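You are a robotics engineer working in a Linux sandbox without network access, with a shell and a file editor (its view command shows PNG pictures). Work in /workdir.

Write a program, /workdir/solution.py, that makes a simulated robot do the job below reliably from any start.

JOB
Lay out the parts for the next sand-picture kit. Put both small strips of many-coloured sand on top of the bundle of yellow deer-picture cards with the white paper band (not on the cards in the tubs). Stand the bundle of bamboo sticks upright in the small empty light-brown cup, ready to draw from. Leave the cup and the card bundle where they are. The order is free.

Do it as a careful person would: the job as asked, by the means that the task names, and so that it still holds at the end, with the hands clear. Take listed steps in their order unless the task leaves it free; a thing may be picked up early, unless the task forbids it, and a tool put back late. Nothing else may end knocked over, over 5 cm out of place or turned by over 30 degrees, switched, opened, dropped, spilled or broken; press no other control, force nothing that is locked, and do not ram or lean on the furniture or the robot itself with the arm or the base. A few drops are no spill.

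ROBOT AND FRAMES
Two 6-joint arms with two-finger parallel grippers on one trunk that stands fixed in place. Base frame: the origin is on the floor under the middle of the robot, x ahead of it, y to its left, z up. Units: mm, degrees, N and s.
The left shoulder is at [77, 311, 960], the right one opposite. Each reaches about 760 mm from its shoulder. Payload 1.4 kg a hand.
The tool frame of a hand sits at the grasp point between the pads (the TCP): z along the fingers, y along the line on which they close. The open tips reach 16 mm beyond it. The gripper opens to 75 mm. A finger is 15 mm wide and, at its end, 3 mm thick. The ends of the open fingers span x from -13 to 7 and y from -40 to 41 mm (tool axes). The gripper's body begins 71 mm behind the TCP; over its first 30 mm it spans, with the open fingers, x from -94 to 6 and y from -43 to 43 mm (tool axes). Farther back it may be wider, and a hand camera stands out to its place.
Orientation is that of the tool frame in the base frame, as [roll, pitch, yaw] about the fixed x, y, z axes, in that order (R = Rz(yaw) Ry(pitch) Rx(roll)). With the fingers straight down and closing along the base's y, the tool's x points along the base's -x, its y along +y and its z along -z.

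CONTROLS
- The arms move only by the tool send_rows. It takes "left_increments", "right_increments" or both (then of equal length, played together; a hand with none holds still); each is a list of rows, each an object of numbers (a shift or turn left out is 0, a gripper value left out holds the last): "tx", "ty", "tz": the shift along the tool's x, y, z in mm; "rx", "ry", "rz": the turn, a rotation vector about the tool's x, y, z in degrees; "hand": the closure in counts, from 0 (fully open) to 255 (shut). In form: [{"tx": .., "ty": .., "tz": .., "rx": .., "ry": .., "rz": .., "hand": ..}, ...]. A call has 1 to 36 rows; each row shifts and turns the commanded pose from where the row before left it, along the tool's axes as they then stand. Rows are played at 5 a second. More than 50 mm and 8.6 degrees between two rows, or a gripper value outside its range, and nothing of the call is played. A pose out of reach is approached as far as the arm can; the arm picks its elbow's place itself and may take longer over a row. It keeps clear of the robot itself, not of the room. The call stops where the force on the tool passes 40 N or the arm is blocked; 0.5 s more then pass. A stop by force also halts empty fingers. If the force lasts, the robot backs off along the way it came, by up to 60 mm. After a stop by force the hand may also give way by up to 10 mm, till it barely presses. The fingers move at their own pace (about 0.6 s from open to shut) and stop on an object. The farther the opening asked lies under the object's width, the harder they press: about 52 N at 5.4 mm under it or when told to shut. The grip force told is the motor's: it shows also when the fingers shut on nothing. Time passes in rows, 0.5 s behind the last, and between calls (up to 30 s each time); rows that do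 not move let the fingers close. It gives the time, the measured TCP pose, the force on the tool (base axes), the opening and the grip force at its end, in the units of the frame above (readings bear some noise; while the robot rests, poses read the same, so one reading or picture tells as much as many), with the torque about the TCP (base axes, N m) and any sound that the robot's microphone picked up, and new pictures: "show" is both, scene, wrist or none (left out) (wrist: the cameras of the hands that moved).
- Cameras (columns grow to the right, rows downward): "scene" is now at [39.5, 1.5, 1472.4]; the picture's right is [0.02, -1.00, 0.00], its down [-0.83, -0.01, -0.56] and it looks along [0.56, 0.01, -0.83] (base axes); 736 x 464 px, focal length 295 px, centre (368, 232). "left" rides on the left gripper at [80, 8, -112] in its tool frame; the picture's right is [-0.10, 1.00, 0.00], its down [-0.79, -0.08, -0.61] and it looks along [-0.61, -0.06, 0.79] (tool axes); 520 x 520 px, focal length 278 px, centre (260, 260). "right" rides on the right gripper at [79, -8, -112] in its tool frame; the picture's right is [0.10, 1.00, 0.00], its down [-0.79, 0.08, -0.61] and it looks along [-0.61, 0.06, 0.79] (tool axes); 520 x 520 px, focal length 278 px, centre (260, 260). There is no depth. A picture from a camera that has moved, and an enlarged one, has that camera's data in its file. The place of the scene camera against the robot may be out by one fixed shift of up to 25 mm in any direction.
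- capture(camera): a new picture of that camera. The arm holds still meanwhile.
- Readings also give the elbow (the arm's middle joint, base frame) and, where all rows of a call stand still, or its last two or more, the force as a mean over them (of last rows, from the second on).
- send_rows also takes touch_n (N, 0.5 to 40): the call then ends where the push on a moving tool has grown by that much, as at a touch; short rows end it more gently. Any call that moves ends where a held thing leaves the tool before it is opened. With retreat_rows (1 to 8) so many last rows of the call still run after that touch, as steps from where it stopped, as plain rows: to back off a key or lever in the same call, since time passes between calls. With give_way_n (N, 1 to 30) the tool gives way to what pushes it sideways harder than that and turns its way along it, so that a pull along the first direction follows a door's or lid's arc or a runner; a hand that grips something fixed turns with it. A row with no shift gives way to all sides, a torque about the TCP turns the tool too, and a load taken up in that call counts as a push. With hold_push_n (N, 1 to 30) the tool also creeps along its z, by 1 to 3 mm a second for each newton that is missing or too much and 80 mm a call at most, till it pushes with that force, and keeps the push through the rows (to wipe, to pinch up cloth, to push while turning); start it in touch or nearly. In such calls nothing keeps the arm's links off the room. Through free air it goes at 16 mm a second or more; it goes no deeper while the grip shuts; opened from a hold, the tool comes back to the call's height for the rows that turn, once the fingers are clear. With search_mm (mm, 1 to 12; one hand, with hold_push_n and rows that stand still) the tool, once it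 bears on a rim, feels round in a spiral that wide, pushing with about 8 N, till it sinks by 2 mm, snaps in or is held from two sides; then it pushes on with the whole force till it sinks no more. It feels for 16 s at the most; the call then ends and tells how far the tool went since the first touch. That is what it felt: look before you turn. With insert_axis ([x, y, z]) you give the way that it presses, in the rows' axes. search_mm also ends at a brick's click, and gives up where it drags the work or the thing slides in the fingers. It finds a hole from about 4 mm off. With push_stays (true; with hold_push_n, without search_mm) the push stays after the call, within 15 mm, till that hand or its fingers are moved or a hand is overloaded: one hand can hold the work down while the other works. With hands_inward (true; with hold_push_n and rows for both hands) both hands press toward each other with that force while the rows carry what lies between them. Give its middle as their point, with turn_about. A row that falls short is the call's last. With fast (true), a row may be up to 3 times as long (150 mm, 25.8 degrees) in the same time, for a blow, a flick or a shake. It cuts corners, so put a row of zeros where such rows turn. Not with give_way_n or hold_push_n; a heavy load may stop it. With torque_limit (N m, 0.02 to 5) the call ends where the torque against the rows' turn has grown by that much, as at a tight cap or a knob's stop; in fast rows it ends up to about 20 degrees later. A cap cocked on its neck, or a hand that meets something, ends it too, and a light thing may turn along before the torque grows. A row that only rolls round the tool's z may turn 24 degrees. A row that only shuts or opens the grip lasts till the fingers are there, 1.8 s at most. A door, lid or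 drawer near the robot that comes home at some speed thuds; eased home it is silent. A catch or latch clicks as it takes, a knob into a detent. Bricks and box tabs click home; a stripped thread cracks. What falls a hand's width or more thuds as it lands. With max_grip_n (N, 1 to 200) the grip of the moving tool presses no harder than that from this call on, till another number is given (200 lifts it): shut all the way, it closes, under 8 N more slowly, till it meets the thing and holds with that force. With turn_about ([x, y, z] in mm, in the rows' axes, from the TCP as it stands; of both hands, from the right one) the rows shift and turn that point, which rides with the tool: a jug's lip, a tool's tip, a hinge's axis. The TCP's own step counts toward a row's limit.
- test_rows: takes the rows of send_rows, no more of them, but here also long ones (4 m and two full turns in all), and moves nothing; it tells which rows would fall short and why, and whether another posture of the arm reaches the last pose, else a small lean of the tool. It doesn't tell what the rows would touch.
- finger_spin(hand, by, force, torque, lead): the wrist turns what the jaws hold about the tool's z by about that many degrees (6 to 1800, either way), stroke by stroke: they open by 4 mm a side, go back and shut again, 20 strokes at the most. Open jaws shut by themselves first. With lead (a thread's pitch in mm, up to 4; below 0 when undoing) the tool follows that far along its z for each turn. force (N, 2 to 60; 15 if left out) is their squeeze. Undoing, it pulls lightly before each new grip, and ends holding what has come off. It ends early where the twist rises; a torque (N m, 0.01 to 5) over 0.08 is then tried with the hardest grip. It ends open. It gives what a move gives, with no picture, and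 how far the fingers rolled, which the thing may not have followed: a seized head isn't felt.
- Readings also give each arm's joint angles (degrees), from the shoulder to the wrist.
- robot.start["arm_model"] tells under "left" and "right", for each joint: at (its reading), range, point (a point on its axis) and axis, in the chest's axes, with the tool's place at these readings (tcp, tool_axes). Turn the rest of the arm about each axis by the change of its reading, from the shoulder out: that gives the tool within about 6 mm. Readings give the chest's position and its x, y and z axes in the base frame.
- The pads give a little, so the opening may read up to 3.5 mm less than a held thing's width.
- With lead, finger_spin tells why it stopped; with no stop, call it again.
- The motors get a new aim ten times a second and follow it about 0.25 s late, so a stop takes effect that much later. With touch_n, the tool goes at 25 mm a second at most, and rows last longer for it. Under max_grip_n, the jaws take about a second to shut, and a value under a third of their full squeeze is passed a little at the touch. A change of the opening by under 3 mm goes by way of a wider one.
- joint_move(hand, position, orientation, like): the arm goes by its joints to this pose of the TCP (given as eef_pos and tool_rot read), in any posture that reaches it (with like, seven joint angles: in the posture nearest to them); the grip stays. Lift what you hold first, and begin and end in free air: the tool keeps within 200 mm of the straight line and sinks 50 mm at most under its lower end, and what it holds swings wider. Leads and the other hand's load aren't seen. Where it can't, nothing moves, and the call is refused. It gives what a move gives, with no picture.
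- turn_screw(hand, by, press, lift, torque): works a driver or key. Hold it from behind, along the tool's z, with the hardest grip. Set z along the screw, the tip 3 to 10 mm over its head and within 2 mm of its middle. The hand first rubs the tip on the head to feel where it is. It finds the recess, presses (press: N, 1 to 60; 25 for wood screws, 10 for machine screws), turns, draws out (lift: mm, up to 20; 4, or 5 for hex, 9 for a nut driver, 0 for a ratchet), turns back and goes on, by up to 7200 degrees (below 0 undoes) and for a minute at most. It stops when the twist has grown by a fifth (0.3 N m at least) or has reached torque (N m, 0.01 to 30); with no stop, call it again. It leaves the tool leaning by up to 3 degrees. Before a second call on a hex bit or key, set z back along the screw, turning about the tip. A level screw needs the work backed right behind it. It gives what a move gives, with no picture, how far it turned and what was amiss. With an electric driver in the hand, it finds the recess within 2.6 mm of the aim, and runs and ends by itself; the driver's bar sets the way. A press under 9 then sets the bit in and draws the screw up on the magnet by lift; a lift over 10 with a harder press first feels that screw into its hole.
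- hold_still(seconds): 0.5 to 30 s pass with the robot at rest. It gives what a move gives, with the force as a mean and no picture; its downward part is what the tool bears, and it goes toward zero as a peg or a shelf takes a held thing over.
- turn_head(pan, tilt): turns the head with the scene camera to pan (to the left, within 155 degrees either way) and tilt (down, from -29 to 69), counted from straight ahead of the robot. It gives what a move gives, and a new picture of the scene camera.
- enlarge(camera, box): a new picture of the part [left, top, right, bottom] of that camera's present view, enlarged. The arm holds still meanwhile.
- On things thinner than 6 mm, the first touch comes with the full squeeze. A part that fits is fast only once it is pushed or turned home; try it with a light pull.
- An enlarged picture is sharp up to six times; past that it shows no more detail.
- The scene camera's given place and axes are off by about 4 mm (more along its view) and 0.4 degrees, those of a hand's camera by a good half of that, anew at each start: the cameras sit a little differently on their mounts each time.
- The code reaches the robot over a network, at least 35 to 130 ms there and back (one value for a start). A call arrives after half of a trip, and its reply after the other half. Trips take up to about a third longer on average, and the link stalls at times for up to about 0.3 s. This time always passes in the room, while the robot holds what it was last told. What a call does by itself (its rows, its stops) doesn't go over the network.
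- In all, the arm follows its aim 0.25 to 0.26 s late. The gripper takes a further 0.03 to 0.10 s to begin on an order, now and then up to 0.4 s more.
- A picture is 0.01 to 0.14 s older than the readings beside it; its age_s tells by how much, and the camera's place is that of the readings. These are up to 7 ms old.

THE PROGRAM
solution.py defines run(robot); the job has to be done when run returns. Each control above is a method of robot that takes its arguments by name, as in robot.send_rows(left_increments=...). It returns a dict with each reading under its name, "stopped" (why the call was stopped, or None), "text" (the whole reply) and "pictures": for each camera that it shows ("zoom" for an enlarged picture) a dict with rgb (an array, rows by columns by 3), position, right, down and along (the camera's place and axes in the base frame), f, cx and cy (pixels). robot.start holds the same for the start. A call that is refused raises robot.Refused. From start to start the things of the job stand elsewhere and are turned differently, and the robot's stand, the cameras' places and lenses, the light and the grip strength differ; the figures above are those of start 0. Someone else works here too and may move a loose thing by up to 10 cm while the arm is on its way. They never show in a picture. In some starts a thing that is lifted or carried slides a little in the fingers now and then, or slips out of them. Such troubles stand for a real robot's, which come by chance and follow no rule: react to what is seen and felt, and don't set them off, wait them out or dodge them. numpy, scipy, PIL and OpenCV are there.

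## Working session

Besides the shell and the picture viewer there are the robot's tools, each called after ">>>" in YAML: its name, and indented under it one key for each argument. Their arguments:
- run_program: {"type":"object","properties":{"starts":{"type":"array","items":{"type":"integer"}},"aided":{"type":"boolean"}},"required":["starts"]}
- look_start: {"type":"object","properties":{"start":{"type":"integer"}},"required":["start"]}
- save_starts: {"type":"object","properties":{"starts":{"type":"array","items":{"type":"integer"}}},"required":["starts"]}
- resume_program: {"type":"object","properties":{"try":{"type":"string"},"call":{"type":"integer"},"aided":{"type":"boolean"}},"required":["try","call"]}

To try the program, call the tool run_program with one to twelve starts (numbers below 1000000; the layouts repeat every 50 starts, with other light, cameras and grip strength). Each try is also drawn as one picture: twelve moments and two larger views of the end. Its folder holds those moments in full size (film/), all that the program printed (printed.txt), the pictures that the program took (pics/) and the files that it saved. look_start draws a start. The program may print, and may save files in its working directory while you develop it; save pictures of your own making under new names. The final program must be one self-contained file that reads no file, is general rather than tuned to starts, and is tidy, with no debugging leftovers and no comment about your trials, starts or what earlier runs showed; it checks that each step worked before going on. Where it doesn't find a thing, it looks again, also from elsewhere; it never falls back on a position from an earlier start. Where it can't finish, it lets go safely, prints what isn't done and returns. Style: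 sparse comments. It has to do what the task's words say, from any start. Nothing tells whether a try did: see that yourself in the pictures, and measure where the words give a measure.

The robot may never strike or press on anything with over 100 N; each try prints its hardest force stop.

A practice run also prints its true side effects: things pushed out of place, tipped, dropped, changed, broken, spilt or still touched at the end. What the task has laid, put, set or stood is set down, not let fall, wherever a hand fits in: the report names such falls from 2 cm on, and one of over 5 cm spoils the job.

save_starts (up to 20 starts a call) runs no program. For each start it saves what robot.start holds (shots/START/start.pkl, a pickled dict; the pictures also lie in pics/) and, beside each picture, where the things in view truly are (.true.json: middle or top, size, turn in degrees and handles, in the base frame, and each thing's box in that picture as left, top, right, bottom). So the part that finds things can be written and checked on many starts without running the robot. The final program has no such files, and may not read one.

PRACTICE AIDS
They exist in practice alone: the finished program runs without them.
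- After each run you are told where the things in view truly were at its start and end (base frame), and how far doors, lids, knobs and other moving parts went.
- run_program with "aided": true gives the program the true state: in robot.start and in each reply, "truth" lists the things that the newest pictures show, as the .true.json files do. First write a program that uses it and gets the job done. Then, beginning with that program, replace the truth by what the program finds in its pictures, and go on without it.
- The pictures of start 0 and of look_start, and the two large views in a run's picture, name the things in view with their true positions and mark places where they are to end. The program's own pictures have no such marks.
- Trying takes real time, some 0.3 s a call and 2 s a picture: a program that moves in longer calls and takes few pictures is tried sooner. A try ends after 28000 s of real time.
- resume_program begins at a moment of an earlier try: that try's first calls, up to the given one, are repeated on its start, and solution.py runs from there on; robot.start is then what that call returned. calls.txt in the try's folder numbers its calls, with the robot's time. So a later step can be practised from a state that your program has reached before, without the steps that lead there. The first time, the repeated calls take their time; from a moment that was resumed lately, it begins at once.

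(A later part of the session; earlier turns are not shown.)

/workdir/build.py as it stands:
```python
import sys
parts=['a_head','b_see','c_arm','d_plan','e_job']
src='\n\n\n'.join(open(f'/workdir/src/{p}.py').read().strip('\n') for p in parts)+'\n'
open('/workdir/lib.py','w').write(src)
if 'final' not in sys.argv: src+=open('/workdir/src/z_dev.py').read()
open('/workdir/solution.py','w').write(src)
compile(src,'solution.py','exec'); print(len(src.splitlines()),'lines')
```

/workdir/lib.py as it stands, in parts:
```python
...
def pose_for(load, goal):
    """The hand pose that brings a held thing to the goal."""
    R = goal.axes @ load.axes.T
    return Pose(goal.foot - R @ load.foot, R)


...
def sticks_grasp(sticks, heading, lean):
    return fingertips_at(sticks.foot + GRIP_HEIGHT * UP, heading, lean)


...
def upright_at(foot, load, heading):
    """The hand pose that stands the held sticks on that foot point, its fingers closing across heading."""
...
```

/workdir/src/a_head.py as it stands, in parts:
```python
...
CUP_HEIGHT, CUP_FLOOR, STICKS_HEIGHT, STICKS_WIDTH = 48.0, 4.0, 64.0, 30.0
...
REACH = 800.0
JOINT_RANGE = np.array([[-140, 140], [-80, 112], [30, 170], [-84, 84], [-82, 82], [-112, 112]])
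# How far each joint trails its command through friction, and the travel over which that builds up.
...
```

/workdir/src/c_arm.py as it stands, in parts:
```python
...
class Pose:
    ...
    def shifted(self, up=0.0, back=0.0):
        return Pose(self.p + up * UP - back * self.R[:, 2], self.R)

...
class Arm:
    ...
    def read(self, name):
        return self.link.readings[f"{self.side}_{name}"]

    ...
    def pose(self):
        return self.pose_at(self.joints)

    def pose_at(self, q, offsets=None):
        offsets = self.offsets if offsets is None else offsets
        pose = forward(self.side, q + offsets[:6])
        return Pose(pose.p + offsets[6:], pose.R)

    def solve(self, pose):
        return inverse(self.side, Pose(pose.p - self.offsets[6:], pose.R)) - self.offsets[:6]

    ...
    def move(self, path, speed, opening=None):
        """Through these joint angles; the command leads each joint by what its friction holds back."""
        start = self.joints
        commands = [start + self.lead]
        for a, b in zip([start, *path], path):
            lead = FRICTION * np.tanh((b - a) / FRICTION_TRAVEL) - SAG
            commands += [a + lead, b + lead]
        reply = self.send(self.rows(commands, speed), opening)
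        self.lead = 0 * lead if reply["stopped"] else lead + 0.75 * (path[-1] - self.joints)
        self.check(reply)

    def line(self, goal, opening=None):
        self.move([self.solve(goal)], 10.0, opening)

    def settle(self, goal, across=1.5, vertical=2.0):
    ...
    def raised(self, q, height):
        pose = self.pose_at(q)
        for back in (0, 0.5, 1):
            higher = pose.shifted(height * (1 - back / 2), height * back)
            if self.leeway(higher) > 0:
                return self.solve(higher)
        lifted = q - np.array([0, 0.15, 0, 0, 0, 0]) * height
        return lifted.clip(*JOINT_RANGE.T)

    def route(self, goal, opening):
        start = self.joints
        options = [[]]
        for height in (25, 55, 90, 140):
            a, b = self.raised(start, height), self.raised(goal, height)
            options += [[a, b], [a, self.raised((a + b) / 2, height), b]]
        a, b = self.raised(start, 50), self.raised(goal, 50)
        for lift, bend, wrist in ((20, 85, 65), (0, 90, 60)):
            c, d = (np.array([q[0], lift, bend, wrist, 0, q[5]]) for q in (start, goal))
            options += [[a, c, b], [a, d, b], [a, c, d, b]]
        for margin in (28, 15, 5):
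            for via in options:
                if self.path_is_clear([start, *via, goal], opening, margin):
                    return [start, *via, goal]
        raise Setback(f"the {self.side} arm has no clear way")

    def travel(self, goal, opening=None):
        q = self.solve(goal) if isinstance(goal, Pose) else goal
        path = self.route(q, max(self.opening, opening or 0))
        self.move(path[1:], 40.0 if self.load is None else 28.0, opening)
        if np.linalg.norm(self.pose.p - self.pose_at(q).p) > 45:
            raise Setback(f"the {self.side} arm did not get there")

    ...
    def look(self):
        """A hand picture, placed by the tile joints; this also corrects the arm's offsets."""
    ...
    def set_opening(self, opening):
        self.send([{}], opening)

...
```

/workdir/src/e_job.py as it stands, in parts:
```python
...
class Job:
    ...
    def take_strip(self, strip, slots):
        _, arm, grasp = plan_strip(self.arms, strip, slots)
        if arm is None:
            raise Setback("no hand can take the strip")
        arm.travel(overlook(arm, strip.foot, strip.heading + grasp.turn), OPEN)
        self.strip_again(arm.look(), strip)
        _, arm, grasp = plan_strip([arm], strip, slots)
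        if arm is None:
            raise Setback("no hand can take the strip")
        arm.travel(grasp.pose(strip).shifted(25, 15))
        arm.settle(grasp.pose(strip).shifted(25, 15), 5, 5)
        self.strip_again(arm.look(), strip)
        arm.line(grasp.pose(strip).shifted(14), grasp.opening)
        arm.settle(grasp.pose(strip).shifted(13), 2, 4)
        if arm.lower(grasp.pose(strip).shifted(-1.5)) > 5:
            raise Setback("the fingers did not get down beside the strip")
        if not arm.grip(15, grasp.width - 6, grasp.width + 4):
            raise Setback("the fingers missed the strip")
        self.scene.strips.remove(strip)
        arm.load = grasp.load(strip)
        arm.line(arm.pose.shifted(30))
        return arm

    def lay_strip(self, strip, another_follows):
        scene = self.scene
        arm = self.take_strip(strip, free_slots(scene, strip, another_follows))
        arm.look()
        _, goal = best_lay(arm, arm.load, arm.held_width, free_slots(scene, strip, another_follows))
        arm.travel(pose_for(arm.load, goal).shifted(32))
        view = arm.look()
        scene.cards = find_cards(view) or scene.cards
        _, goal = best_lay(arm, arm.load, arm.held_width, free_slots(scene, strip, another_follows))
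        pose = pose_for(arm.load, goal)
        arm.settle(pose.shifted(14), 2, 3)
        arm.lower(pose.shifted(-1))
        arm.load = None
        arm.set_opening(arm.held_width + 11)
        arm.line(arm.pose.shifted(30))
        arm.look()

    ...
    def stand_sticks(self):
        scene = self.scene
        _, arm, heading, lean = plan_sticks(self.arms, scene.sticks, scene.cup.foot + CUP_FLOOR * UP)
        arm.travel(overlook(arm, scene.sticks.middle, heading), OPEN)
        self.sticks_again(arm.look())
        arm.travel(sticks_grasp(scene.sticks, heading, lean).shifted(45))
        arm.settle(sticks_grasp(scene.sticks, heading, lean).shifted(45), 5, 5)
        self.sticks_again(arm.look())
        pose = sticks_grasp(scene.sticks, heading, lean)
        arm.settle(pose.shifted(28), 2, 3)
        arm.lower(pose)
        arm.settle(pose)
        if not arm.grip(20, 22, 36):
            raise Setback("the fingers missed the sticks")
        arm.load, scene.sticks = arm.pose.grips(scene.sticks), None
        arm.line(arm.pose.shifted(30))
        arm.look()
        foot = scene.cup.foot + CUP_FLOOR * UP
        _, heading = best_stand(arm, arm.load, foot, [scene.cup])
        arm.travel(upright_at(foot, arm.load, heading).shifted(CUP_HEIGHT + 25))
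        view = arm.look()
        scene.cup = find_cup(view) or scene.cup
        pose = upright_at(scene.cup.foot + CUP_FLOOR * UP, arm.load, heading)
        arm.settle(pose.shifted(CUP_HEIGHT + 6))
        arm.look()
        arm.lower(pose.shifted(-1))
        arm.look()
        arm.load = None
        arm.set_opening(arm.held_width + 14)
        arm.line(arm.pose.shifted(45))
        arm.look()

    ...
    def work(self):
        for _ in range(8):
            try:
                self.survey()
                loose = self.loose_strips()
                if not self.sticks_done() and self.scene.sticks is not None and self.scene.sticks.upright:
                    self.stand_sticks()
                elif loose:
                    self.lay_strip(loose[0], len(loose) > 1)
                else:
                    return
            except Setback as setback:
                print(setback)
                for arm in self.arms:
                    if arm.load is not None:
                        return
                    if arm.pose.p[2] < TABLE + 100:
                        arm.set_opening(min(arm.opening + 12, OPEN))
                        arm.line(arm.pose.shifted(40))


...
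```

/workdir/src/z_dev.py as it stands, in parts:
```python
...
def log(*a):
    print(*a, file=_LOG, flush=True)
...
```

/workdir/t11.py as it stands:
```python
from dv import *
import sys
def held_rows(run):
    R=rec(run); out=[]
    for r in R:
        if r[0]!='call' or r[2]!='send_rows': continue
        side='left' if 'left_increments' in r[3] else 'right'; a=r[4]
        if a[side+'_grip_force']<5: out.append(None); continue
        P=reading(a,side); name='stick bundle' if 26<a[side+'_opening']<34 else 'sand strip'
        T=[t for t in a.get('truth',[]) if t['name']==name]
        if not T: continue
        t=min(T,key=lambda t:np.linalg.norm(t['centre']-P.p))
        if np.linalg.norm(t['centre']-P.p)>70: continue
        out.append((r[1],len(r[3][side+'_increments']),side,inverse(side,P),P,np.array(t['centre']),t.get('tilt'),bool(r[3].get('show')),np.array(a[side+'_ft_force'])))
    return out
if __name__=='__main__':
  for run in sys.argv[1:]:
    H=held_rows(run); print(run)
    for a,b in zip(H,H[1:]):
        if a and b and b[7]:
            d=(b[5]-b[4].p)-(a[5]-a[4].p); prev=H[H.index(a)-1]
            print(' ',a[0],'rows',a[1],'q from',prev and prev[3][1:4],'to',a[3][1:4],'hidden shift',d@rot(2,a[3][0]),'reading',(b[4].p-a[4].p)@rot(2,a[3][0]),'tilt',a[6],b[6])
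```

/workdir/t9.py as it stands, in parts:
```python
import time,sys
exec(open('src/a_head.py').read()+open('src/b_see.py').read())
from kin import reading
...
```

```bash
cd /workdir; python3 - <<'EOF'
p='src/a_head.py'; s=open(p).read()
s=s.replace('[30, 170]','[36, 170]')
open(p,'w').write(s)
p='src/c_arm.py'; s=open(p).read()
s=s.replace('''        start = self.joints
        commands = [start + self.lead]
''','''        start, path = self.joints, np.clip(path, *(JOINT_RANGE + [-3, 3]).T)
        commands = [start + self.lead]
''')
s=s.replace('''    def route(self, goal, opening):''','''    def above(self, pose, height):
        return self.pose_at(self.raised(self.solve(pose), height))

    def lift(self, height):
        clear = self.pose.shifted(16)
        self.move([self.solve(clear), self.solve(self.above(clear, height - 16))], 10.0)

    def route(self, goal, opening):''')
s=s.replace('''        for back in (0, 0.5, 1):
            higher = pose.shifted(height * (1 - back / 2), height * back)
''','''        for back in (0, 0.25, 0.5, 0.75, 1):
            higher = pose.shifted(height * (1 + back * pose.R[2, 2]), height * back)
''')
open(p,'w').write(s)
p='src/e_job.py'; s=open(p).read()
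s=s.replace('''        arm.travel(grasp.pose(strip).shifted(25, 15))
        arm.settle(grasp.pose(strip).shifted(25, 15), 5, 5)
''','''        arm.travel(arm.above(grasp.pose(strip), 40))
''')
s=s.replace('''        arm.line(grasp.pose(strip).shifted(14), grasp.opening)
''','''        arm.set_opening(grasp.opening)
''')
s=s.replace('arm.line(arm.pose.shifted(30))','arm.lift(36)').replace('arm.line(arm.pose.shifted(45))','arm.lift(45)').replace('arm.line(arm.pose.shifted(40))','arm.lift(40)')
s=s.replace('arm.travel(pose_for(arm.load, goal).shifted(32))','arm.travel(arm.above(pose_for(arm.load, goal), 34))')
s=s.replace('''        arm.travel(sticks_grasp(scene.sticks, heading, lean).shifted(45))
        arm.settle(sticks_grasp(scene.sticks, heading, lean).shifted(45), 5, 5)
''','''        arm.travel(arm.above(sticks_grasp(scene.sticks, heading, lean), 48))
''')
s=s.replace('arm.travel(upright_at(foot, arm.load, heading).shifted(CUP_HEIGHT + 25))','arm.travel(arm.above(upright_at(foot, arm.load, heading), CUP_HEIGHT + 22))')
s=s.replace('''scene.sticks), None
        arm.lift(36)
''','''scene.sticks), None
        arm.look()
        arm.lift(36)
''')
open(p,'w').write(s)
EOF
python3 build.py; python3 t10.py | cut -c1-170 | grep -E "NONE|None|lean4[36]"
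cat > summ.py <<'EOF'
import sys,re
from t11 import *
for run in sys.argv[1:]:
    run=run.strip('/').split('/')[-1]; txt=open(f'runs/{run}/log.txt').read().splitlines(); print('==',run)
    for i,l in enumerate(txt):
        if re.search('SETBACK|STOPPED|SOUND|REFUSED|Traceback|Error|aligned=False|grip False',l): print('  ',l[:220])
    H=held_rows(run); first=None; s=''
    for a,b in zip(H,H[1:]):
        if a is None and b is not None: first=b; last=(b[5]-b[4].p)@b[4].R; lt=b[6]
        if a and b:
            rel=(b[5]-b[4].p)@b[4].R
            if np.linalg.norm(rel-last)>3 or abs(b[6]-lt)>2: print('   held change at',b[0],rel-last,'tilt',lt,'->',b[6],'J3 %.0f'%b[3][2],'look' if b[7] else '')
            last,lt=rel,b[6]
EOF
```

```text
1245 lines
0 sticks 0.8 r 16 | 4.4 l w23 lean43 sl0 sk0 sp20 at [-21.   0.] -90 | 3.9 l w23 lean40 sl0 sk0 sp20 at [21. -0.] -90 0.7s
6 sticks 0.3 r 0 | 0.6 l w23 lean8 sl0 sk0 sp20 at [-21.  -0.] -90 | 5.7 l w23 lean46 sl0 sk0 sp20 at [21.  0.] -90 0.5s
14 sticks 0.5 r 8 | 2.7 l w23 lean32 sl0 sk0 sp20 at [-21.  -0.] -90 | 7.5 l w54 lean46 sl0 sk0 sp20 at [21.  0.] -90 0.8s
15 sticks 0.4 r 0 | 6.1 l w23 lean43 sl0 sk10 sp20 at [-21.   0.] -90 | 4.6 r w54 lean27 sl0 sk0 sp20 at [21. -0.] -90 0.7s
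17 sticks 0.8 r 16 | 4.6 l w54 lean27 sl0 sk0 sp20 at [-21.   0.] 90 | 8.3 l w23 lean46 sl-13 sk0 sp20 at [28.  0.] -75 0.7s
20 sticks 0.4 r 0 | 9.2 l w23 lean46 sl13 sk0 sp20 at [  0. -18.] 0 | 2.8 r w23 lean0 sl0 sk0 sp20 at [-0. 18.] 0 1.2s
22 sticks 0.3 r 0 | 3.3 l w23 lean36 sl0 sk0 sp20 at [-21.   0.] -90 | 9.6 l w54 lean46 sl0 sk-6 sp20 at [21. -0.] -90 0.9s
```

>>> run_program:
  starts: [0,1,8,9,10,11,12,13,14,15]
  aided: true

```text
start 0: the program ran to its end; ended at 150 s after 100 calls; force stops 0; side effects: none; picture: runs/013_start0/film.png
truly, at the start (base frame, mm): sand strip middle [635.0, 292.0, 763.0], turned -120.0 degrees; card bundle middle [438.0, 96.0, 770.0], turned -102.0 degrees; sand strip middle [612.0, 49.0, 763.0], turned -66.0 degrees; stick bundle middle [409.0, -224.0, 792.0], turned 177.0 degrees; stick cup top [535.0, -171.0, 764.0], turned -93.0 degrees; stick cup middle [535.0, -171.0, 784.0], turned -93.0 degrees
truly, at the end (base frame, mm): sand strip middle [436.0, 74.0, 783.0], turned 168.0 degrees; card bundle middle [438.0, 96.0, 770.0], turned -102.0 degrees; sand strip middle [442.0, 117.0, 783.0], turned -13.0 degrees; stick bundle middle [534.0, -169.0, 796.0], turned 180.0 degrees; stick cup top [535.0, -171.0, 764.0], turned -93.0 degrees
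truly, parts that move: top stock drawer slides from 0 (shut) to 475 (open) mm: 0 at the start, 0 to 0 on the way, 0 at the end; second stock drawer slides from 0 (shut) to 475 (open) mm: 0 at the start, 0 to 0 on the way, 0 at the end

start 1: the program ran to its end; ended at 137 s after 91 calls; force stops 0; side effects: sand strip is still touched; picture: runs/013_start1/film.png
truly, at the start (base frame, mm): sand strip middle [291.0, 474.0, 763.0], turned 8.0 degrees; card bundle middle [201.0, 279.0, 770.0], turned 17.0 degrees; sand strip middle [343.0, 374.0, 763.0], turned 36.0 degrees; stick bundle middle [363.0, 35.0, 792.0], turned 89.0 degrees; stick cup top [442.0, 162.0, 764.0], turned 27.0 degrees; stick cup middle [442.0, 162.0, 784.0], turned 27.0 degrees
truly, at the end (base frame, mm): sand strip middle [187.0, 277.0, 819.0], turned -70.0 degrees; card bundle middle [199.0, 278.0, 770.0], turned 16.0 degrees; sand strip middle [222.0, 284.0, 783.0], turned -73.0 degrees; stick bundle middle [441.0, 162.0, 796.0], turned 112.0 degrees; stick cup top [442.0, 162.0, 764.0], turned 27.0 degrees; stick cup middle [442.0, 162.0, 784.0], turned 27.0 degrees; top stock drawer middle [467.0, 226.0, 614.0], slid to 0.0 (shut 0.0, open 475.0); second stock drawer middle [467.0, 226.0, 492.0], slid to 0.0 (shut 0.0, open 475.0)
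truly, parts that move: top stock drawer slides from 0 (shut) to 475 (open) mm: 0 at the start, 0 to 0 on the way, 0 at the end; second stock drawer slides from 0 (shut) to 475 (open) mm: 0 at the start, 0 to 0 on the way, 0 at the end
the left hand does not settle

start 8: the program ran to its end; ended at 149 s after 97 calls; force stops 0; side effects: none; picture: runs/013_start8/film.png
truly, at the start (base frame, mm): sand strip middle [567.0, 135.0, 763.0], turned -54.0 degrees; card bundle middle [333.0, 93.0, 770.0], turned -113.0 degrees; sand strip middle [481.0, -93.0, 763.0], turned -143.0 degrees; stick bundle middle [331.0, -376.0, 792.0], turned 167.0 degrees; stick cup top [307.0, -156.0, 764.0], turned 11.0 degrees; stick cup middle [307.0, -156.0, 784.0], turned 11.0 degrees; green mat middle [548.0, 436.0, 761.0]; small usb plug middle [396.0, 727.0, 763.0], turned -30.0 degrees
truly, at the end (base frame, mm): sand strip middle [324.0, 75.0, 783.0], turned -23.0 degrees; card bundle middle [333.0, 93.0, 770.0], turned -113.0 degrees; sand strip middle [342.0, 112.0, 783.0], turned -23.0 degrees; stick bundle middle [307.0, -156.0, 796.0], turned -142.0 degrees; stick cup top [307.0, -156.0, 764.0], turned 11.0 degrees

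start 9: the program ran to its end; ended at 142 s after 94 calls; force stops 0; side effects: none; picture: runs/013_start9/film.png
truly, at the start (base frame, mm): sand strip middle [460.0, 211.0, 763.0], turned 177.0 degrees; card bundle middle [277.0, 24.0, 770.0], turned -88.0 degrees; sand strip middle [469.0, -50.0, 763.0], turned 47.0 degrees; stick bundle middle [366.0, -277.0, 792.0], turned -92.0 degrees; stick cup top [339.0, -121.0, 764.0], turned -96.0 degrees; stick cup middle [339.0, -121.0, 784.0], turned -96.0 degrees; top stock drawer middle [440.0, -170.0, 614.0], slid to 0.0 (shut 0.0, open 475.0)
truly, at the end (base frame, mm): sand strip middle [275.0, 1.0, 783.0], turned -178.0 degrees; card bundle middle [277.0, 20.0, 770.0], turned -88.0 degrees; sand strip middle [275.0, 47.0, 783.0], turned 167.0 degrees; stick bundle middle [337.0, -122.0, 796.0], turned -64.0 degrees; stick cup top [339.0, -121.0, 764.0], turned -96.0 degrees; marker pen middle [333.0, -650.0, 769.0], turned -78.0 degrees
truly, parts that move: top stock drawer slides from 0 (shut) to 475 (open) mm: 0 at the start, 0 to 0 on the way, 0 at the end; second stock drawer slides from 0 (shut) to 475 (open) mm: 0 at the start, 0 to 0 on the way, 0 at the end; third stock drawer slides from 0 (shut) to 475 (open) mm: 0 at the start, 0 to 0 on the way, 0 at the end

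start 10: the program ran to its end; ended at 145 s after 96 calls; force stops 0; side effects: none; picture: runs/013_start10/film.png
truly, at the start (base frame, mm): sand strip middle [525.0, 253.0, 763.0], turned -102.0 degrees; card bundle middle [392.0, 94.0, 770.0], turned 140.0 degrees; sand strip middle [620.0, -49.0, 763.0], turned 10.0 degrees; stick bundle middle [334.0, -199.0, 792.0], turned -171.0 degrees; stick cup top [346.0, -93.0, 764.0], turned -109.0 degrees; stick cup middle [346.0, -93.0, 784.0], turned -109.0 degrees; green mat middle [548.0, 436.0, 761.0]; small usb plug middle [396.0, 727.0, 763.0], turned -30.0 degrees
truly, at the end (base frame, mm): sand strip middle [377.0, 108.0, 783.0], turned -130.0 degrees; card bundle middle [392.0, 94.0, 770.0], turned 140.0 degrees; sand strip middle [407.0, 82.0, 783.0], turned 50.0 degrees; stick bundle middle [345.0, -93.0, 796.0], turned -155.0 degrees; stick cup top [346.0, -93.0, 764.0], turned -109.0 degrees

start 11: the program ran to its end; ended at 143 s after 95 calls; force stops 0; side effects: none; picture: runs/013_start11/film.png
truly, at the start (base frame, mm): sand strip middle [431.0, 290.0, 763.0], turned -90.0 degrees; card bundle middle [376.0, 141.0, 770.0], turned 65.0 degrees; sand strip middle [461.0, 140.0, 763.0], turned -90.0 degrees; stick bundle middle [385.0, -267.0, 792.0], turned -51.0 degrees; stick cup top [476.0, -9.0, 764.0], turned -96.0 degrees; stick cup middle [476.0, -9.0, 784.0], turned -96.0 degrees
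truly, at the end (base frame, mm): sand strip middle [387.0, 159.0, 783.0], turned -26.0 degrees; card bundle middle [376.0, 141.0, 770.0], turned 65.0 degrees; sand strip middle [370.0, 120.0, 783.0], turned -25.0 degrees; stick bundle middle [477.0, -8.0, 796.0], turned -20.0 degrees; stick cup top [476.0, -9.0, 764.0], turned -96.0 degrees
truly, parts that move: top stock drawer slides from 0 (shut) to 475 (open) mm: 0 at the start, 0 to 0 on the way, 0 at the end; second stock drawer slides from 0 (shut) to 475 (open) mm: 0 at the start, 0 to 0 on the way, 0 at the end

start 12: the program ran to its end; ended at 136 s after 96 calls; force stops 0; side effects: none; picture: runs/013_start12/film.png
truly, at the start (base frame, mm): sand strip middle [332.0, 190.0, 763.0], turned -90.0 degrees; card bundle middle [255.0, 133.0, 770.0], turned 103.0 degrees; sand strip middle [482.0, 79.0, 763.0], turned -92.0 degrees; stick bundle middle [394.0, -224.0, 792.0], turned 152.0 degrees; stick cup top [348.0, -118.0, 764.0], turned 40.0 degrees; stick cup middle [348.0, -118.0, 784.0], turned 40.0 degrees; green mat middle [548.0, 436.0, 761.0]
truly, at the end (base frame, mm): sand strip middle [249.0, 161.0, 783.0], turned 14.0 degrees; card bundle middle [255.0, 133.0, 770.0], turned 103.0 degrees; sand strip middle [256.0, 113.0, 783.0], turned -167.0 degrees; stick bundle middle [348.0, -118.0, 796.0], turned 172.0 degrees; stick cup top [348.0, -118.0, 764.0], turned 40.0 degrees; marker pen middle [327.0, -650.0, 769.0], turned -78.0 degrees

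start 13: the program ran to its end; ended at 139 s after 96 calls; force stops 0; side effects: none; picture: runs/013_start13/film.png
truly, at the start (base frame, mm): sand strip middle [475.0, 118.0, 763.0], turned -39.0 degrees; card bundle middle [270.0, 93.0, 770.0], turned 51.0 degrees; sand strip middle [566.0, -70.0, 763.0], turned 111.0 degrees; stick bundle middle [447.0, -206.0, 792.0], turned -42.0 degrees; stick cup top [364.0, -147.0, 764.0], turned -96.0 degrees; stick cup middle [364.0, -147.0, 784.0], turned -96.0 degrees; green mat middle [548.0, 436.0, 761.0]; small usb plug middle [396.0, 727.0, 763.0], turned -30.0 degrees
truly, at the end (base frame, mm): sand strip middle [252.0, 72.0, 783.0], turned -54.0 degrees; card bundle middle [270.0, 93.0, 770.0], turned 51.0 degrees; sand strip middle [282.0, 110.0, 783.0], turned 141.0 degrees; stick bundle middle [362.0, -147.0, 796.0], turned -29.0 degrees; stick cup top [364.0, -147.0, 764.0], turned -96.0 degrees

start 14: the program ran to its end; ended at 147 s after 98 calls; force stops 0; side effects: none; picture: runs/013_start14/film.png
truly, at the start (base frame, mm): sand strip middle [641.0, 153.0, 763.0], turned 154.0 degrees; card bundle middle [389.0, -31.0, 770.0], turned -116.0 degrees; sand strip middle [647.0, 61.0, 763.0], turned -74.0 degrees; stick bundle middle [423.0, -409.0, 792.0], turned 71.0 degrees; stick cup top [459.0, -266.0, 764.0], turned 160.0 degrees; stick cup middle [459.0, -266.0, 784.0], turned 160.0 degrees; green mat middle [598.0, 436.0, 761.0]; top stock drawer middle [490.0, -170.0, 614.0], slid to 0.0 (shut 0.0, open 475.0); small usb plug middle [446.0, 727.0, 763.0], turned -30.0 degrees
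truly, at the end (base frame, mm): sand strip middle [395.0, -12.0, 783.0], turned 153.0 degrees; card bundle middle [389.0, -31.0, 770.0], turned -116.0 degrees; sand strip middle [383.0, -52.0, 783.0], turned -26.0 degrees; stick bundle middle [456.0, -265.0, 796.0], turned 94.0 degrees; stick cup top [459.0, -266.0, 764.0], turned 160.0 degrees
truly, parts that move: top stock drawer slides from 0 (shut) to 475 (open) mm: 0 at the start, 0 to 0 on the way, 0 at the end; second stock drawer slides from 0 (shut) to 475 (open) mm: 0 at the start, 0 to 0 on the way, 0 at the end

start 15: the program ran to its end; ended at 143 s after 98 calls; force stops 0; side effects: none; picture: runs/013_start15/film.png
truly, at the start (base frame, mm): sand strip middle [644.0, 120.0, 763.0], turned 108.0 degrees; card bundle middle [351.0, 4.0, 770.0], turned -169.0 degrees; sand strip middle [595.0, -66.0, 763.0], turned -60.0 degrees; stick bundle middle [379.0, -489.0, 792.0], turned -135.0 degrees; stick cup top [420.0, -284.0, 764.0], turned -53.0 degrees; stick cup middle [420.0, -284.0, 784.0], turned -53.0 degrees; green mat middle [548.0, 436.0, 761.0]; small usb plug middle [396.0, 727.0, 763.0], turned -30.0 degrees
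truly, at the end (base frame, mm): sand strip middle [329.0, 4.0, 783.0], turned 100.0 degrees; card bundle middle [351.0, 4.0, 770.0], turned -169.0 degrees; sand strip middle [371.0, 6.0, 783.0], turned -80.0 degrees; stick bundle middle [419.0, -285.0, 796.0], turned -100.0 degrees; stick cup top [420.0, -284.0, 764.0], turned -53.0 degrees
```

```bash
cd /workdir && ls && wc -l src/*.py && python3 summ.py runs/013_start* | head -100
```

```text
base.py
build.py
data.py
dv.py
e1.py
e2.py
e3.py
e4.py
e5.py
kin.py
lib.py
mm.py
mont.py
pics
plot.py
rows53.py
runs
shots
solution.py
src
start0
summ.py
t1.py
t10.py
t11.py
t2.py
t3.py
t4.py
t5.py
t6.py
t7.py
t8.py
t9.py
tbl.py
v
vis0.py
   73 src/a_head.py
  440 src/b_see.py
  337 src/c_arm.py
  165 src/d_plan.py
  149 src/e_job.py
   81 src/z_dev.py
 1245 total
== 013_start0
   held change at 55 [-4.7 -5.6  0.4] tilt 1 -> 0 J3 114 
   held change at 86 [ 0.1 -0.8 -5.5] tilt 1 -> 1 J3 126 
== 013_start1
     !! SETBACK in lay_strip the left hand does not settle
   held change at 58 [ 4.2  0.3 -2. ] tilt 1 -> 1 J3 149 
   held change at 85 [-1.9  1.6 -3.2] tilt 0 -> 2 J3 140 
== 013_start10
   held change at 22 [ 3.7 -3.9  0.7] tilt 1 -> 1 J3 89 
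   held change at 54 [ 6.7  0.6 -4.2] tilt 0 -> 1 J3 89 
== 013_start11
   held change at 21 [-1.8  3.   3.8] tilt 1 -> 1 J3 45 
   held change at 55 [-4.   7.2 -2.7] tilt 2 -> 2 J3 97 
   held change at 82 [ 1.2  7.5 -2.6] tilt 0 -> 0 J3 96 
== 013_start12
   held change at 55 [ 2.6  7.1 -2.6] tilt 0 -> 1 J3 117 
   held change at 83 [-10.4   2.4  -0.3] tilt 0 -> 1 J3 125 
== 013_start13
   held change at 54 [ 0.4 -0.8  3.9] tilt 0 -> 1 J3 87 
   held change at 83 [5.2 0.4 2.4] tilt 0 -> 1 J3 112 
== 013_start14
   held change at 21 [-1.3 -3.4 -0.7] tilt 1 -> 1 J3 70 
   held change at 58 [-1.7  0.4 -3.4] tilt 0 -> 1 J3 117 
== 013_start15
   held change at 21 [ 1.9  5.9 -1.4] tilt 0 -> 0 J3 80 
   held change at 55 [ 2.3  9.8 -6.1] tilt 1 -> 1 J3 127 
   held change at 84 [-1.   5.3 -2.8] tilt 0 -> 1 J3 123 
== 013_start8
   held change at 21 [-0.8 -6.   0.5] tilt 1 -> 0 J3 106 
   held change at 56 [-0.3  3.4  0.9] tilt 2 -> 1 J3 117 
   held change at 83 [1.6 2.4 6.6] tilt 0 -> 1 J3 54 
== 013_start9
   held change at 21 [ 1.6 -4.9 -0.6] tilt 1 -> 1 J3 95 
   held change at 55 [ 6.8 10.4 -1.1] tilt 0 -> 0 J3 92 
   held change at 81 [ 5.5 -8.4 -0.3] tilt 0 -> 1 J3 94 
```

```bash
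cd /workdir && cat src/a_head.py src/c_arm.py
```

```text
"""Lay out a sand-picture kit: both sand strips onto the card bundle, the stick bundle into the cup.

All places are kept in a frame tied to the counter's tile joints. Every hand picture is aligned
to these joints, which tells where the hand truly is. Units: mm and degrees.
"""
import copy
from dataclasses import dataclass, replace
from functools import cached_property

import cv2
import numpy as np
from scipy.optimize import least_squares
from scipy.spatial import cKDTree
from scipy.spatial.transform import Rotation

TABLE = 760.0
TILE = np.array([238.3, 228.6])
UP = np.array([0.0, 0.0, 1.0])
CARDS = np.array([117.0, 76.0, 20.0])
STRIP = np.array([54.0, 23.0, 6.0])
POD_PITCH = 13.1
# Round things as (height, radius) pairs.
CUP = ((0.0, 19.0), (48.0, 22.3))
STICKS = ((4.0, 10.3), (42.0, 13.3), (54.0, 13.9))
CUP_HEIGHT, CUP_FLOOR, STICKS_HEIGHT, STICKS_WIDTH = 48.0, 4.0, 64.0, 30.0

SHOULDER = {"left": np.array([60.0, 300.0, 960.0]), "right": np.array([60.0, -300.0, 960.0])}
UPPER_ARM, FOREARM, ELBOW_BEND, WRIST = 264.0, 252.25, 13.76, 74.0
TOOL = np.array([44.0, 0.0, 166.3])
TIP = 16.0
OPEN = 75.0
REACH = 800.0
JOINT_RANGE = np.array([[-140, 140], [-80, 112], [36, 170], [-84, 84], [-82, 82], [-112, 112]])
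# How far each joint trails its command through friction, and the travel over which that builds up.
FRICTION = np.array([0.24, 0.85, 0.48, 0.35, 0.35, 0.37])
FRICTION_TRAVEL = np.array([0.25, 0.2, 0.5, 0.5, 0.35, 0.37])
SAG = np.array([0.0, 0.12, 0.0, 0.1, 0.0, 0.0])
PLATE = np.array([[-150.0, -420.0, 830.0], [150.0, 420.0, 893.0]])


def rot(axis, deg):
    c, s = np.cos(np.radians(deg)), np.sin(np.radians(deg))
    i, j = (axis + 1) % 3, (axis + 2) % 3
    R = np.eye(3)
    R[i, i] = R[j, j] = c
    R[j, i], R[i, j] = s, -s
    return R


def turn(vector):
    return cv2.Rodrigues(np.radians(np.asarray(vector, float)))[0]


def turn_between(R0, R1):
    return Rotation.from_matrix(R1 @ R0.T).as_rotvec(degrees=True)


def level(heading):
    return np.array([np.cos(np.radians(heading)), np.sin(np.radians(heading)), 0.0])


def heading_of(v):
    return np.degrees(np.arctan2(v[1], v[0]))


def wrap(value, period=360.0):
    return (value + period / 2) % period - period / 2


def apart(a, b):
    return float(np.hypot(a[0] - b[0], a[1] - b[1]))


class Setback(Exception):
    """A step did not work out; the job goes on from a fresh look."""


@dataclass
class Pose:
    p: np.ndarray
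    R: np.ndarray

    def shifted(self, up=0.0, back=0.0):
        return Pose(self.p + up * UP - back * self.R[:, 2], self.R)

    def carries(self, thing):
        """A thing given in tool axes, in the counter's frame."""
        return replace(thing, foot=self.p + self.R @ thing.foot, axes=self.R @ thing.axes)

    def grips(self, thing):
        """A thing given in the counter's frame, in tool axes."""
        return replace(thing, foot=(thing.foot - self.p) @ self.R, axes=self.R.T @ thing.axes)


def forward(side, q):
    pitch = q[1] + q[2] + q[3]
    angles = np.radians([q[1], q[1] + q[2] - ELBOW_BEND, pitch])
    links = np.array([UPPER_ARM, FOREARM, WRIST])
    swing = rot(2, q[0])
    R = swing @ rot(1, pitch) @ rot(0, q[4]) @ rot(2, q[5])
    return Pose(SHOULDER[side] + swing @ [20 + links @ np.sin(angles), 0, links @ np.cos(angles)] + R @ TOOL, R)


def inverse(side, pose):
    """Joint angles with the elbow up; out of reach, those of the stretched arm."""
    w = pose.p - pose.R @ TOOL - SHOULDER[side]
    swing = heading_of(w)
    M = rot(2, -swing) @ pose.R
    pitch = np.arctan2(M[0, 2], M[2, 2]) % (2 * np.pi)
    r, z = np.hypot(w[0], w[1]) - 20 - WRIST * np.sin(pitch), w[2] - WRIST * np.cos(pitch)
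    bend = np.arccos(np.clip((r * r + z * z - UPPER_ARM ** 2 - FOREARM ** 2) / (2 * UPPER_ARM * FOREARM), -1, 1))
    lift = np.arctan2(r, z) - np.arctan2(FOREARM * np.sin(bend), UPPER_ARM + FOREARM * np.cos(bend))
    q = np.degrees([0, lift, bend, pitch - lift - bend, -np.arcsin(M[1, 2]), np.arctan2(M[1, 0], M[1, 1])])
    return q + [swing, 0, ELBOW_BEND, -ELBOW_BEND, 0, 0]


def fingertips_at(point, heading, lean):
    """The pose whose lowest fingertip edge is at the point; a positive lean tips the fingers toward heading."""
    R = rot(2, heading) @ rot(1, 180 - lean)
    p = point - R @ [-1.5, 0, TIP - 5]
    p[2] = point[2] - min((R @ [x, 0, TIP])[2] for x in (-7, 5.5))
    return Pose(p, R)


def grid(xs, ys, zs):
    return np.stack(np.meshgrid(xs, ys, zs), -1).reshape(-1, 3).astype(float)


# A finger's back edge and thickness at each tool z, and balls (x, y, z, radius) for the rest of the hand.
FINGER = np.array([[x, y, z] for z, back, thick in ((16, -7, 3), (10, -13, 4), (4, -18, 5), (-4, -25, 7), (-13, -33, 11),
                                                    (-24, -42, 17), (-37, -60, 26), (-48, -96, 27), (-58, -96, 27))
                   for x in np.linspace(back, 6, 2 + (6 - back) // 12) for y in (0, thick)])
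BODY = np.vstack([np.c_[grid(np.linspace(-90, 2, 6), np.linspace(-40, 40, 5), [-62, -85]), np.full(60, 10)],
                  np.c_[grid([0, 25, 50, 70], [-8, 8], [-118]), np.full(8, 12)],
                  [[87, -8, -120, 22], [87, 8, -120, 22], [-44, 0, -115, 36], [-44, 0, -166, 62]]])


def hand_balls(pose, opening, load=None):
    finger = FINGER + [0, opening / 2, 0]
    balls = np.vstack([np.pad(np.vstack([finger, finger * [1, -1, 1]]), ((0, 0), (0, 1))), BODY])
    if load is not None:
        balls = np.vstack([balls, np.pad(load.foot + solid_points(load.kind) @ load.axes.T, ((0, 0), (0, 1)))])
    return pose.p + balls[:, :3] @ pose.R.T, balls[:, 3]


def solid_points(kind):
    if kind == "strip":
        return grid(np.linspace(-0.5, 0.5, 5), [-0.5, 0, 0.5], [0, 1]) * STRIP
    return round_shape(((0, 13), (20, 14), (40, 15.5), (STICKS_HEIGHT, 15.5)))[::3]


def outside(excess):
    return np.linalg.norm(np.maximum(excess, 0), axis=1) + np.minimum(excess.max(1), 0)


def distance_to(thing, points):
    q = thing.local(points)
    if thing.kind in ("cards", "strip"):
        size = CARDS if thing.kind == "cards" else STRIP
        return outside(abs(q - size[2] / 2 * UP) - size / 2)
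    radius, height = (CUP[-1][1], CUP_HEIGHT) if thing.kind == "cup" else (STICKS_WIDTH / 2, STICKS_HEIGHT)
    return outside(np.stack([np.hypot(q[:, 0], q[:, 1]) - radius, abs(q[:, 2] - height / 2) - height / 2], 1))


class Scene:
    """What is known to lie on the counter."""
    CELL, CORNER, CLUTTER_HEIGHT = 3.0, np.array([-100.0, -900.0]), 14.0

    def __init__(self):
        self.cards = self.cup = self.sticks = None
        self.strips = []
        self.clutter = np.full((350, 600), 999.0)

    @property
    def things(self):
        return [t for t in (self.cards, self.cup, self.sticks, *self.strips) if t is not None]

    def map_clutter(self, view):
        """Distances from whatever else is coloured or dark on the counter."""
        rows, columns = np.indices(self.clutter.shape)
        points = np.stack([rows * self.CELL + self.CORNER[0], columns * self.CELL + self.CORNER[1], 0 * rows + TABLE], -1)
        own = sum(view.silhouette(t.middle + (t.points - t.middle) * 1.25) for t in self.things) + view.cover
        _, s, v = view.hsv
        uv = view.project(points).astype(np.float32)
        coloured, dark = (cv2.remap(morph(m & (own == 0), cv2.MORPH_OPEN, 2).astype(np.uint8), uv, None, cv2.INTER_NEAREST) > 0
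                          for m in ((s > 0.25) & (v > 0.25), v < 0.3))
        free = ~(coloured | (dark & (points[..., 0] > 280)))
        self.clutter = (cv2.distanceTransform(free.astype(np.uint8), cv2.DIST_L2, 5) - 0.5) * self.CELL

    def room_at(self, points):
        cells = np.rint((points[..., :2] - self.CORNER) / self.CELL).astype(int).clip(0, np.array(self.clutter.shape) - 1)
        return self.clutter[cells[..., 0], cells[..., 1]]


class Arm:
    """One arm, with a running estimate of how its joints and base differ from their readings."""

    def __init__(self, link, side, scene):
        self.link, self.side, self.scene = link, side, scene
        self.offsets = np.zeros(9)
        self.covariance = np.diag(np.array([2.5] * 6 + [15, 15, 8]) ** 2)
        self.lead = np.zeros(6)
        self.shifts = []
        self.load = None
        self.parked = np.array([95.0 if side == "left" else -95.0, -10, 100, 80, 0, 0])

    def read(self, name):
        return self.link.readings[f"{self.side}_{name}"]

    @property
    def joints(self):
        R = Rotation.from_euler("xyz", self.read("tool_rot"), degrees=True).as_matrix()
        return inverse(self.side, Pose(np.array(self.read("eef_pos")), R))

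    @property
    def opening(self):
        return self.read("opening")

    @property
    def pose(self):
        return self.pose_at(self.joints)

    def pose_at(self, q, offsets=None):
        offsets = self.offsets if offsets is None else offsets
        pose = forward(self.side, q + offsets[:6])
        return Pose(pose.p + offsets[6:], pose.R)

    def solve(self, pose):
        return inverse(self.side, Pose(pose.p - self.offsets[6:], pose.R)) - self.offsets[:6]

    def leeway(self, pose):
        """Degrees left to the nearest joint limit; negative out of reach."""
        q = self.solve(pose)
        bend = q[2] + self.offsets[2] - JOINT_RANGE[2, 0] + 4
        return min((q - JOINT_RANGE[:, 0]).min(), (JOINT_RANGE[:, 1] - q).min(), bend)

    def clearance(self, pose, opening, ignore=(), load=None, floor=False):
        """The hand's distance from everything known; the fingertips may touch the counter unless floor is set."""
        points, radii = hand_balls(pose, opening, load)
        height = points[:, 2] - TABLE
        own = points - self.offsets[6:]
        distances = [outside(abs(own - PLATE.mean(0)) - (PLATE[1] - PLATE[0]) / 2) - 10,
                     np.maximum(self.scene.room_at(points), height - Scene.CLUTTER_HEIGHT),
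                     np.where(floor | (np.linalg.norm(points - pose.p, axis=1) > 62), height, 99)]
        distances += [np.maximum(np.hypot(*(own - s)[:, :2].T) - 60, abs(own[:, 2] - 970) - 80) for s in SHOULDER.values()]
        distances += [distance_to(t, points) for t in self.scene.things if t not in ignore]
        return (np.min(distances, 0) - radii).min()

    def rows(self, path, speed):
        """Increments along a path of joint angles, eased at both ends."""
        dense = np.vstack([np.linspace(a, b, 12, endpoint=False) for a, b in zip(path, path[1:])] + [path[-1]])
        poses = [forward(self.side, q) for q in dense]
        cost = np.cumsum([0] + [max(np.linalg.norm(b.p - a.p) / speed, np.linalg.norm(turn_between(a.R, b.R)) / 7.5) + 1e-9
                                for a, b in zip(poses, poses[1:])])
        count = int(np.ceil(cost[-1]))
        weights = np.r_[0.5, np.ones(count - 1), 0.5] if count > 1 else np.ones(1)
        marks = np.r_[0, np.cumsum(weights)] * cost[-1] / weights.sum()
        poses = [forward(self.side, np.array([np.interp(m, cost, column) for column in dense.T])) for m in marks]
        steps = [[*((b.p - a.p) @ a.R), *(turn_between(a.R, b.R) @ a.R)] for a, b in zip(poses, poses[1:])]
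        return [dict(zip(("tx", "ty", "tz", "rx", "ry", "rz"), map(float, step))) for step in steps]

    def send(self, rows, opening=None, **options):
        if opening is not None:
            rows[0]["hand"] = int(np.clip(round(255 * (1 - opening / OPEN)), 0, 255))
        for i in range(0, len(rows), 36):
            reply = self.link.call("send_rows", **{f"{self.side}_increments": rows[i:i + 36]}, **options)
            if reply["stopped"]:
                break
        return reply

    def check(self, reply):
        if self.load is not None and self.opening < self.held_width - 6:
            self.load = None
            raise Setback("the held thing slipped out of the fingers")
        if reply["stopped"]:
            raise Setback(f"the {self.side} arm was stopped: {reply['stopped']}")

    def move(self, path, speed, opening=None):
        """Through these joint angles; the command leads each joint by what its friction holds back."""
        start, path = self.joints, np.clip(path, *(JOINT_RANGE + [-3, 3]).T)
        commands = [start + self.lead]
        for a, b in zip([start, *path], path):
            lead = FRICTION * np.tanh((b - a) / FRICTION_TRAVEL) - SAG
            commands += [a + lead, b + lead]
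        reply = self.send(self.rows(commands, speed), opening)
        self.lead = 0 * lead if reply["stopped"] else lead + 0.75 * (path[-1] - self.joints)
        self.check(reply)

    def line(self, goal, opening=None):
        self.move([self.solve(goal)], 10.0, opening)

    def settle(self, goal, across=1.5, vertical=2.0):
        for _ in range(5):
            error = goal.p - self.pose.p
            if np.hypot(*error[:2]) < across and abs(error[2]) < vertical:
                return
            self.line(goal)
        if np.linalg.norm(goal.p - self.pose.p) > 3 * max(across, vertical):
            raise Setback(f"the {self.side} hand does not settle")

    def lower(self, goal, step=10.0):
        """Straight down in short steps; gives the height over the goal at which the hand came to rest."""
        while (height := self.pose.p[2] - goal.p[2]) > 1.2:
            self.line(goal.shifted(max(height - step, 0) if height > step + 3 else 0))
            if height - (self.pose.p[2] - goal.p[2]) < 0.3 * min(height, step):
                break
        return self.pose.p[2] - goal.p[2]

    def path_is_clear(self, path, opening, margin):
        ends = [self.clearance(self.pose_at(q), opening, load=self.load, floor=True) for q in (path[0], path[-1])]
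        dense = np.vstack([np.linspace(a, b, 2 + int(abs(b - a).max() / 2)) for a, b in zip(path, path[1:])])
        poses = [self.pose_at(q) for q in dense]
        for pose in poses:
            needed = min(margin, *(c - 3 + 0.25 * np.linalg.norm(pose.p - end.p) for c, end in zip(ends, (poses[0], poses[-1]))))
            if self.clearance(pose, opening, load=self.load, floor=True) < needed:
                return False
        return True

    def raised(self, q, height):
        pose = self.pose_at(q)
        for back in (0, 0.25, 0.5, 0.75, 1):
            higher = pose.shifted(height * (1 + back * pose.R[2, 2]), height * back)
            if self.leeway(higher) > 0:
                return self.solve(higher)
        lifted = q - np.array([0, 0.15, 0, 0, 0, 0]) * height
        return lifted.clip(*JOINT_RANGE.T)

    def above(self, pose, height):
        return self.pose_at(self.raised(self.solve(pose), height))

    def lift(self, height):
        clear = self.pose.shifted(16)
        self.move([self.solve(clear), self.solve(self.above(clear, height - 16))], 10.0)

    def route(self, goal, opening):
        start = self.joints
        options = [[]]
        for height in (25, 55, 90, 140):
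            a, b = self.raised(start, height), self.raised(goal, height)
            options += [[a, b], [a, self.raised((a + b) / 2, height), b]]
        a, b = self.raised(start, 50), self.raised(goal, 50)
        for lift, bend, wrist in ((20, 85, 65), (0, 90, 60)):
            c, d = (np.array([q[0], lift, bend, wrist, 0, q[5]]) for q in (start, goal))
            options += [[a, c, b], [a, d, b], [a, c, d, b]]
        for margin in (28, 15, 5):
            for via in options:
                if self.path_is_clear([start, *via, goal], opening, margin):
                    return [start, *via, goal]
        raise Setback(f"the {self.side} arm has no clear way")

    def travel(self, goal, opening=None):
        q = self.solve(goal) if isinstance(goal, Pose) else goal
        path = self.route(q, max(self.opening, opening or 0))
        self.move(path[1:], 40.0 if self.load is None else 28.0, opening)
        if np.linalg.norm(self.pose.p - self.pose_at(q).p) > 45:
            raise Setback(f"the {self.side} arm did not get there")

    def park(self):
        if abs(self.joints - self.parked).max() > 12:
            self.travel(self.parked)

    def look(self):
        """A hand picture, placed by the tile joints; this also corrects the arm's offsets."""
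        reply = self.send([{}], show="wrist")
        self.check(reply)
        view, q = View(reply["pictures"][self.side]), self.joints
        read = forward(self.side, q)
        if self.opening > OPEN - 1 and (shift := camera_shift(view, read.p, read.R)) is not None:
            self.shifts.append(shift)
        if self.shifts:
            view.position += read.R @ np.median(self.shifts, 0)
        view.joints

        def view_at(offsets):
            true = self.pose_at(q, offsets)
            R = true.R @ read.R.T
            return view.moved(R, true.p - R @ read.p)

        drift = np.diag(np.array([0.3, 0.4, 0.5, 0.8, 0.4, 0.4, 1, 1, 1]) ** 2)
        result = self.link.tiles.align(view_at, self.offsets, self.covariance + drift)
        if result is not None:
            self.offsets, self.covariance = result
        self.aligned = result is not None
        return view_at(self.offsets)

    def set_opening(self, opening):
        self.send([{}], opening)

    def grip(self, force, low, high):
        self.send([{}], 0, max_grip_n=force)
        self.send([{}])
        self.held_width = self.opening
        return low < self.opening < high


class Link:
    """The robot, with its latest readings."""

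    def __init__(self, robot):
        self.robot, self.readings, self.tiles = robot, dict(robot.start), None

    def call(self, name, **arguments):
        try:
            reply = getattr(self.robot, name)(**arguments)
        except self.robot.Refused as refusal:
            raise Setback(f"{name} was refused: {refusal}") from None
        self.readings.update(reply)
        return reply
```

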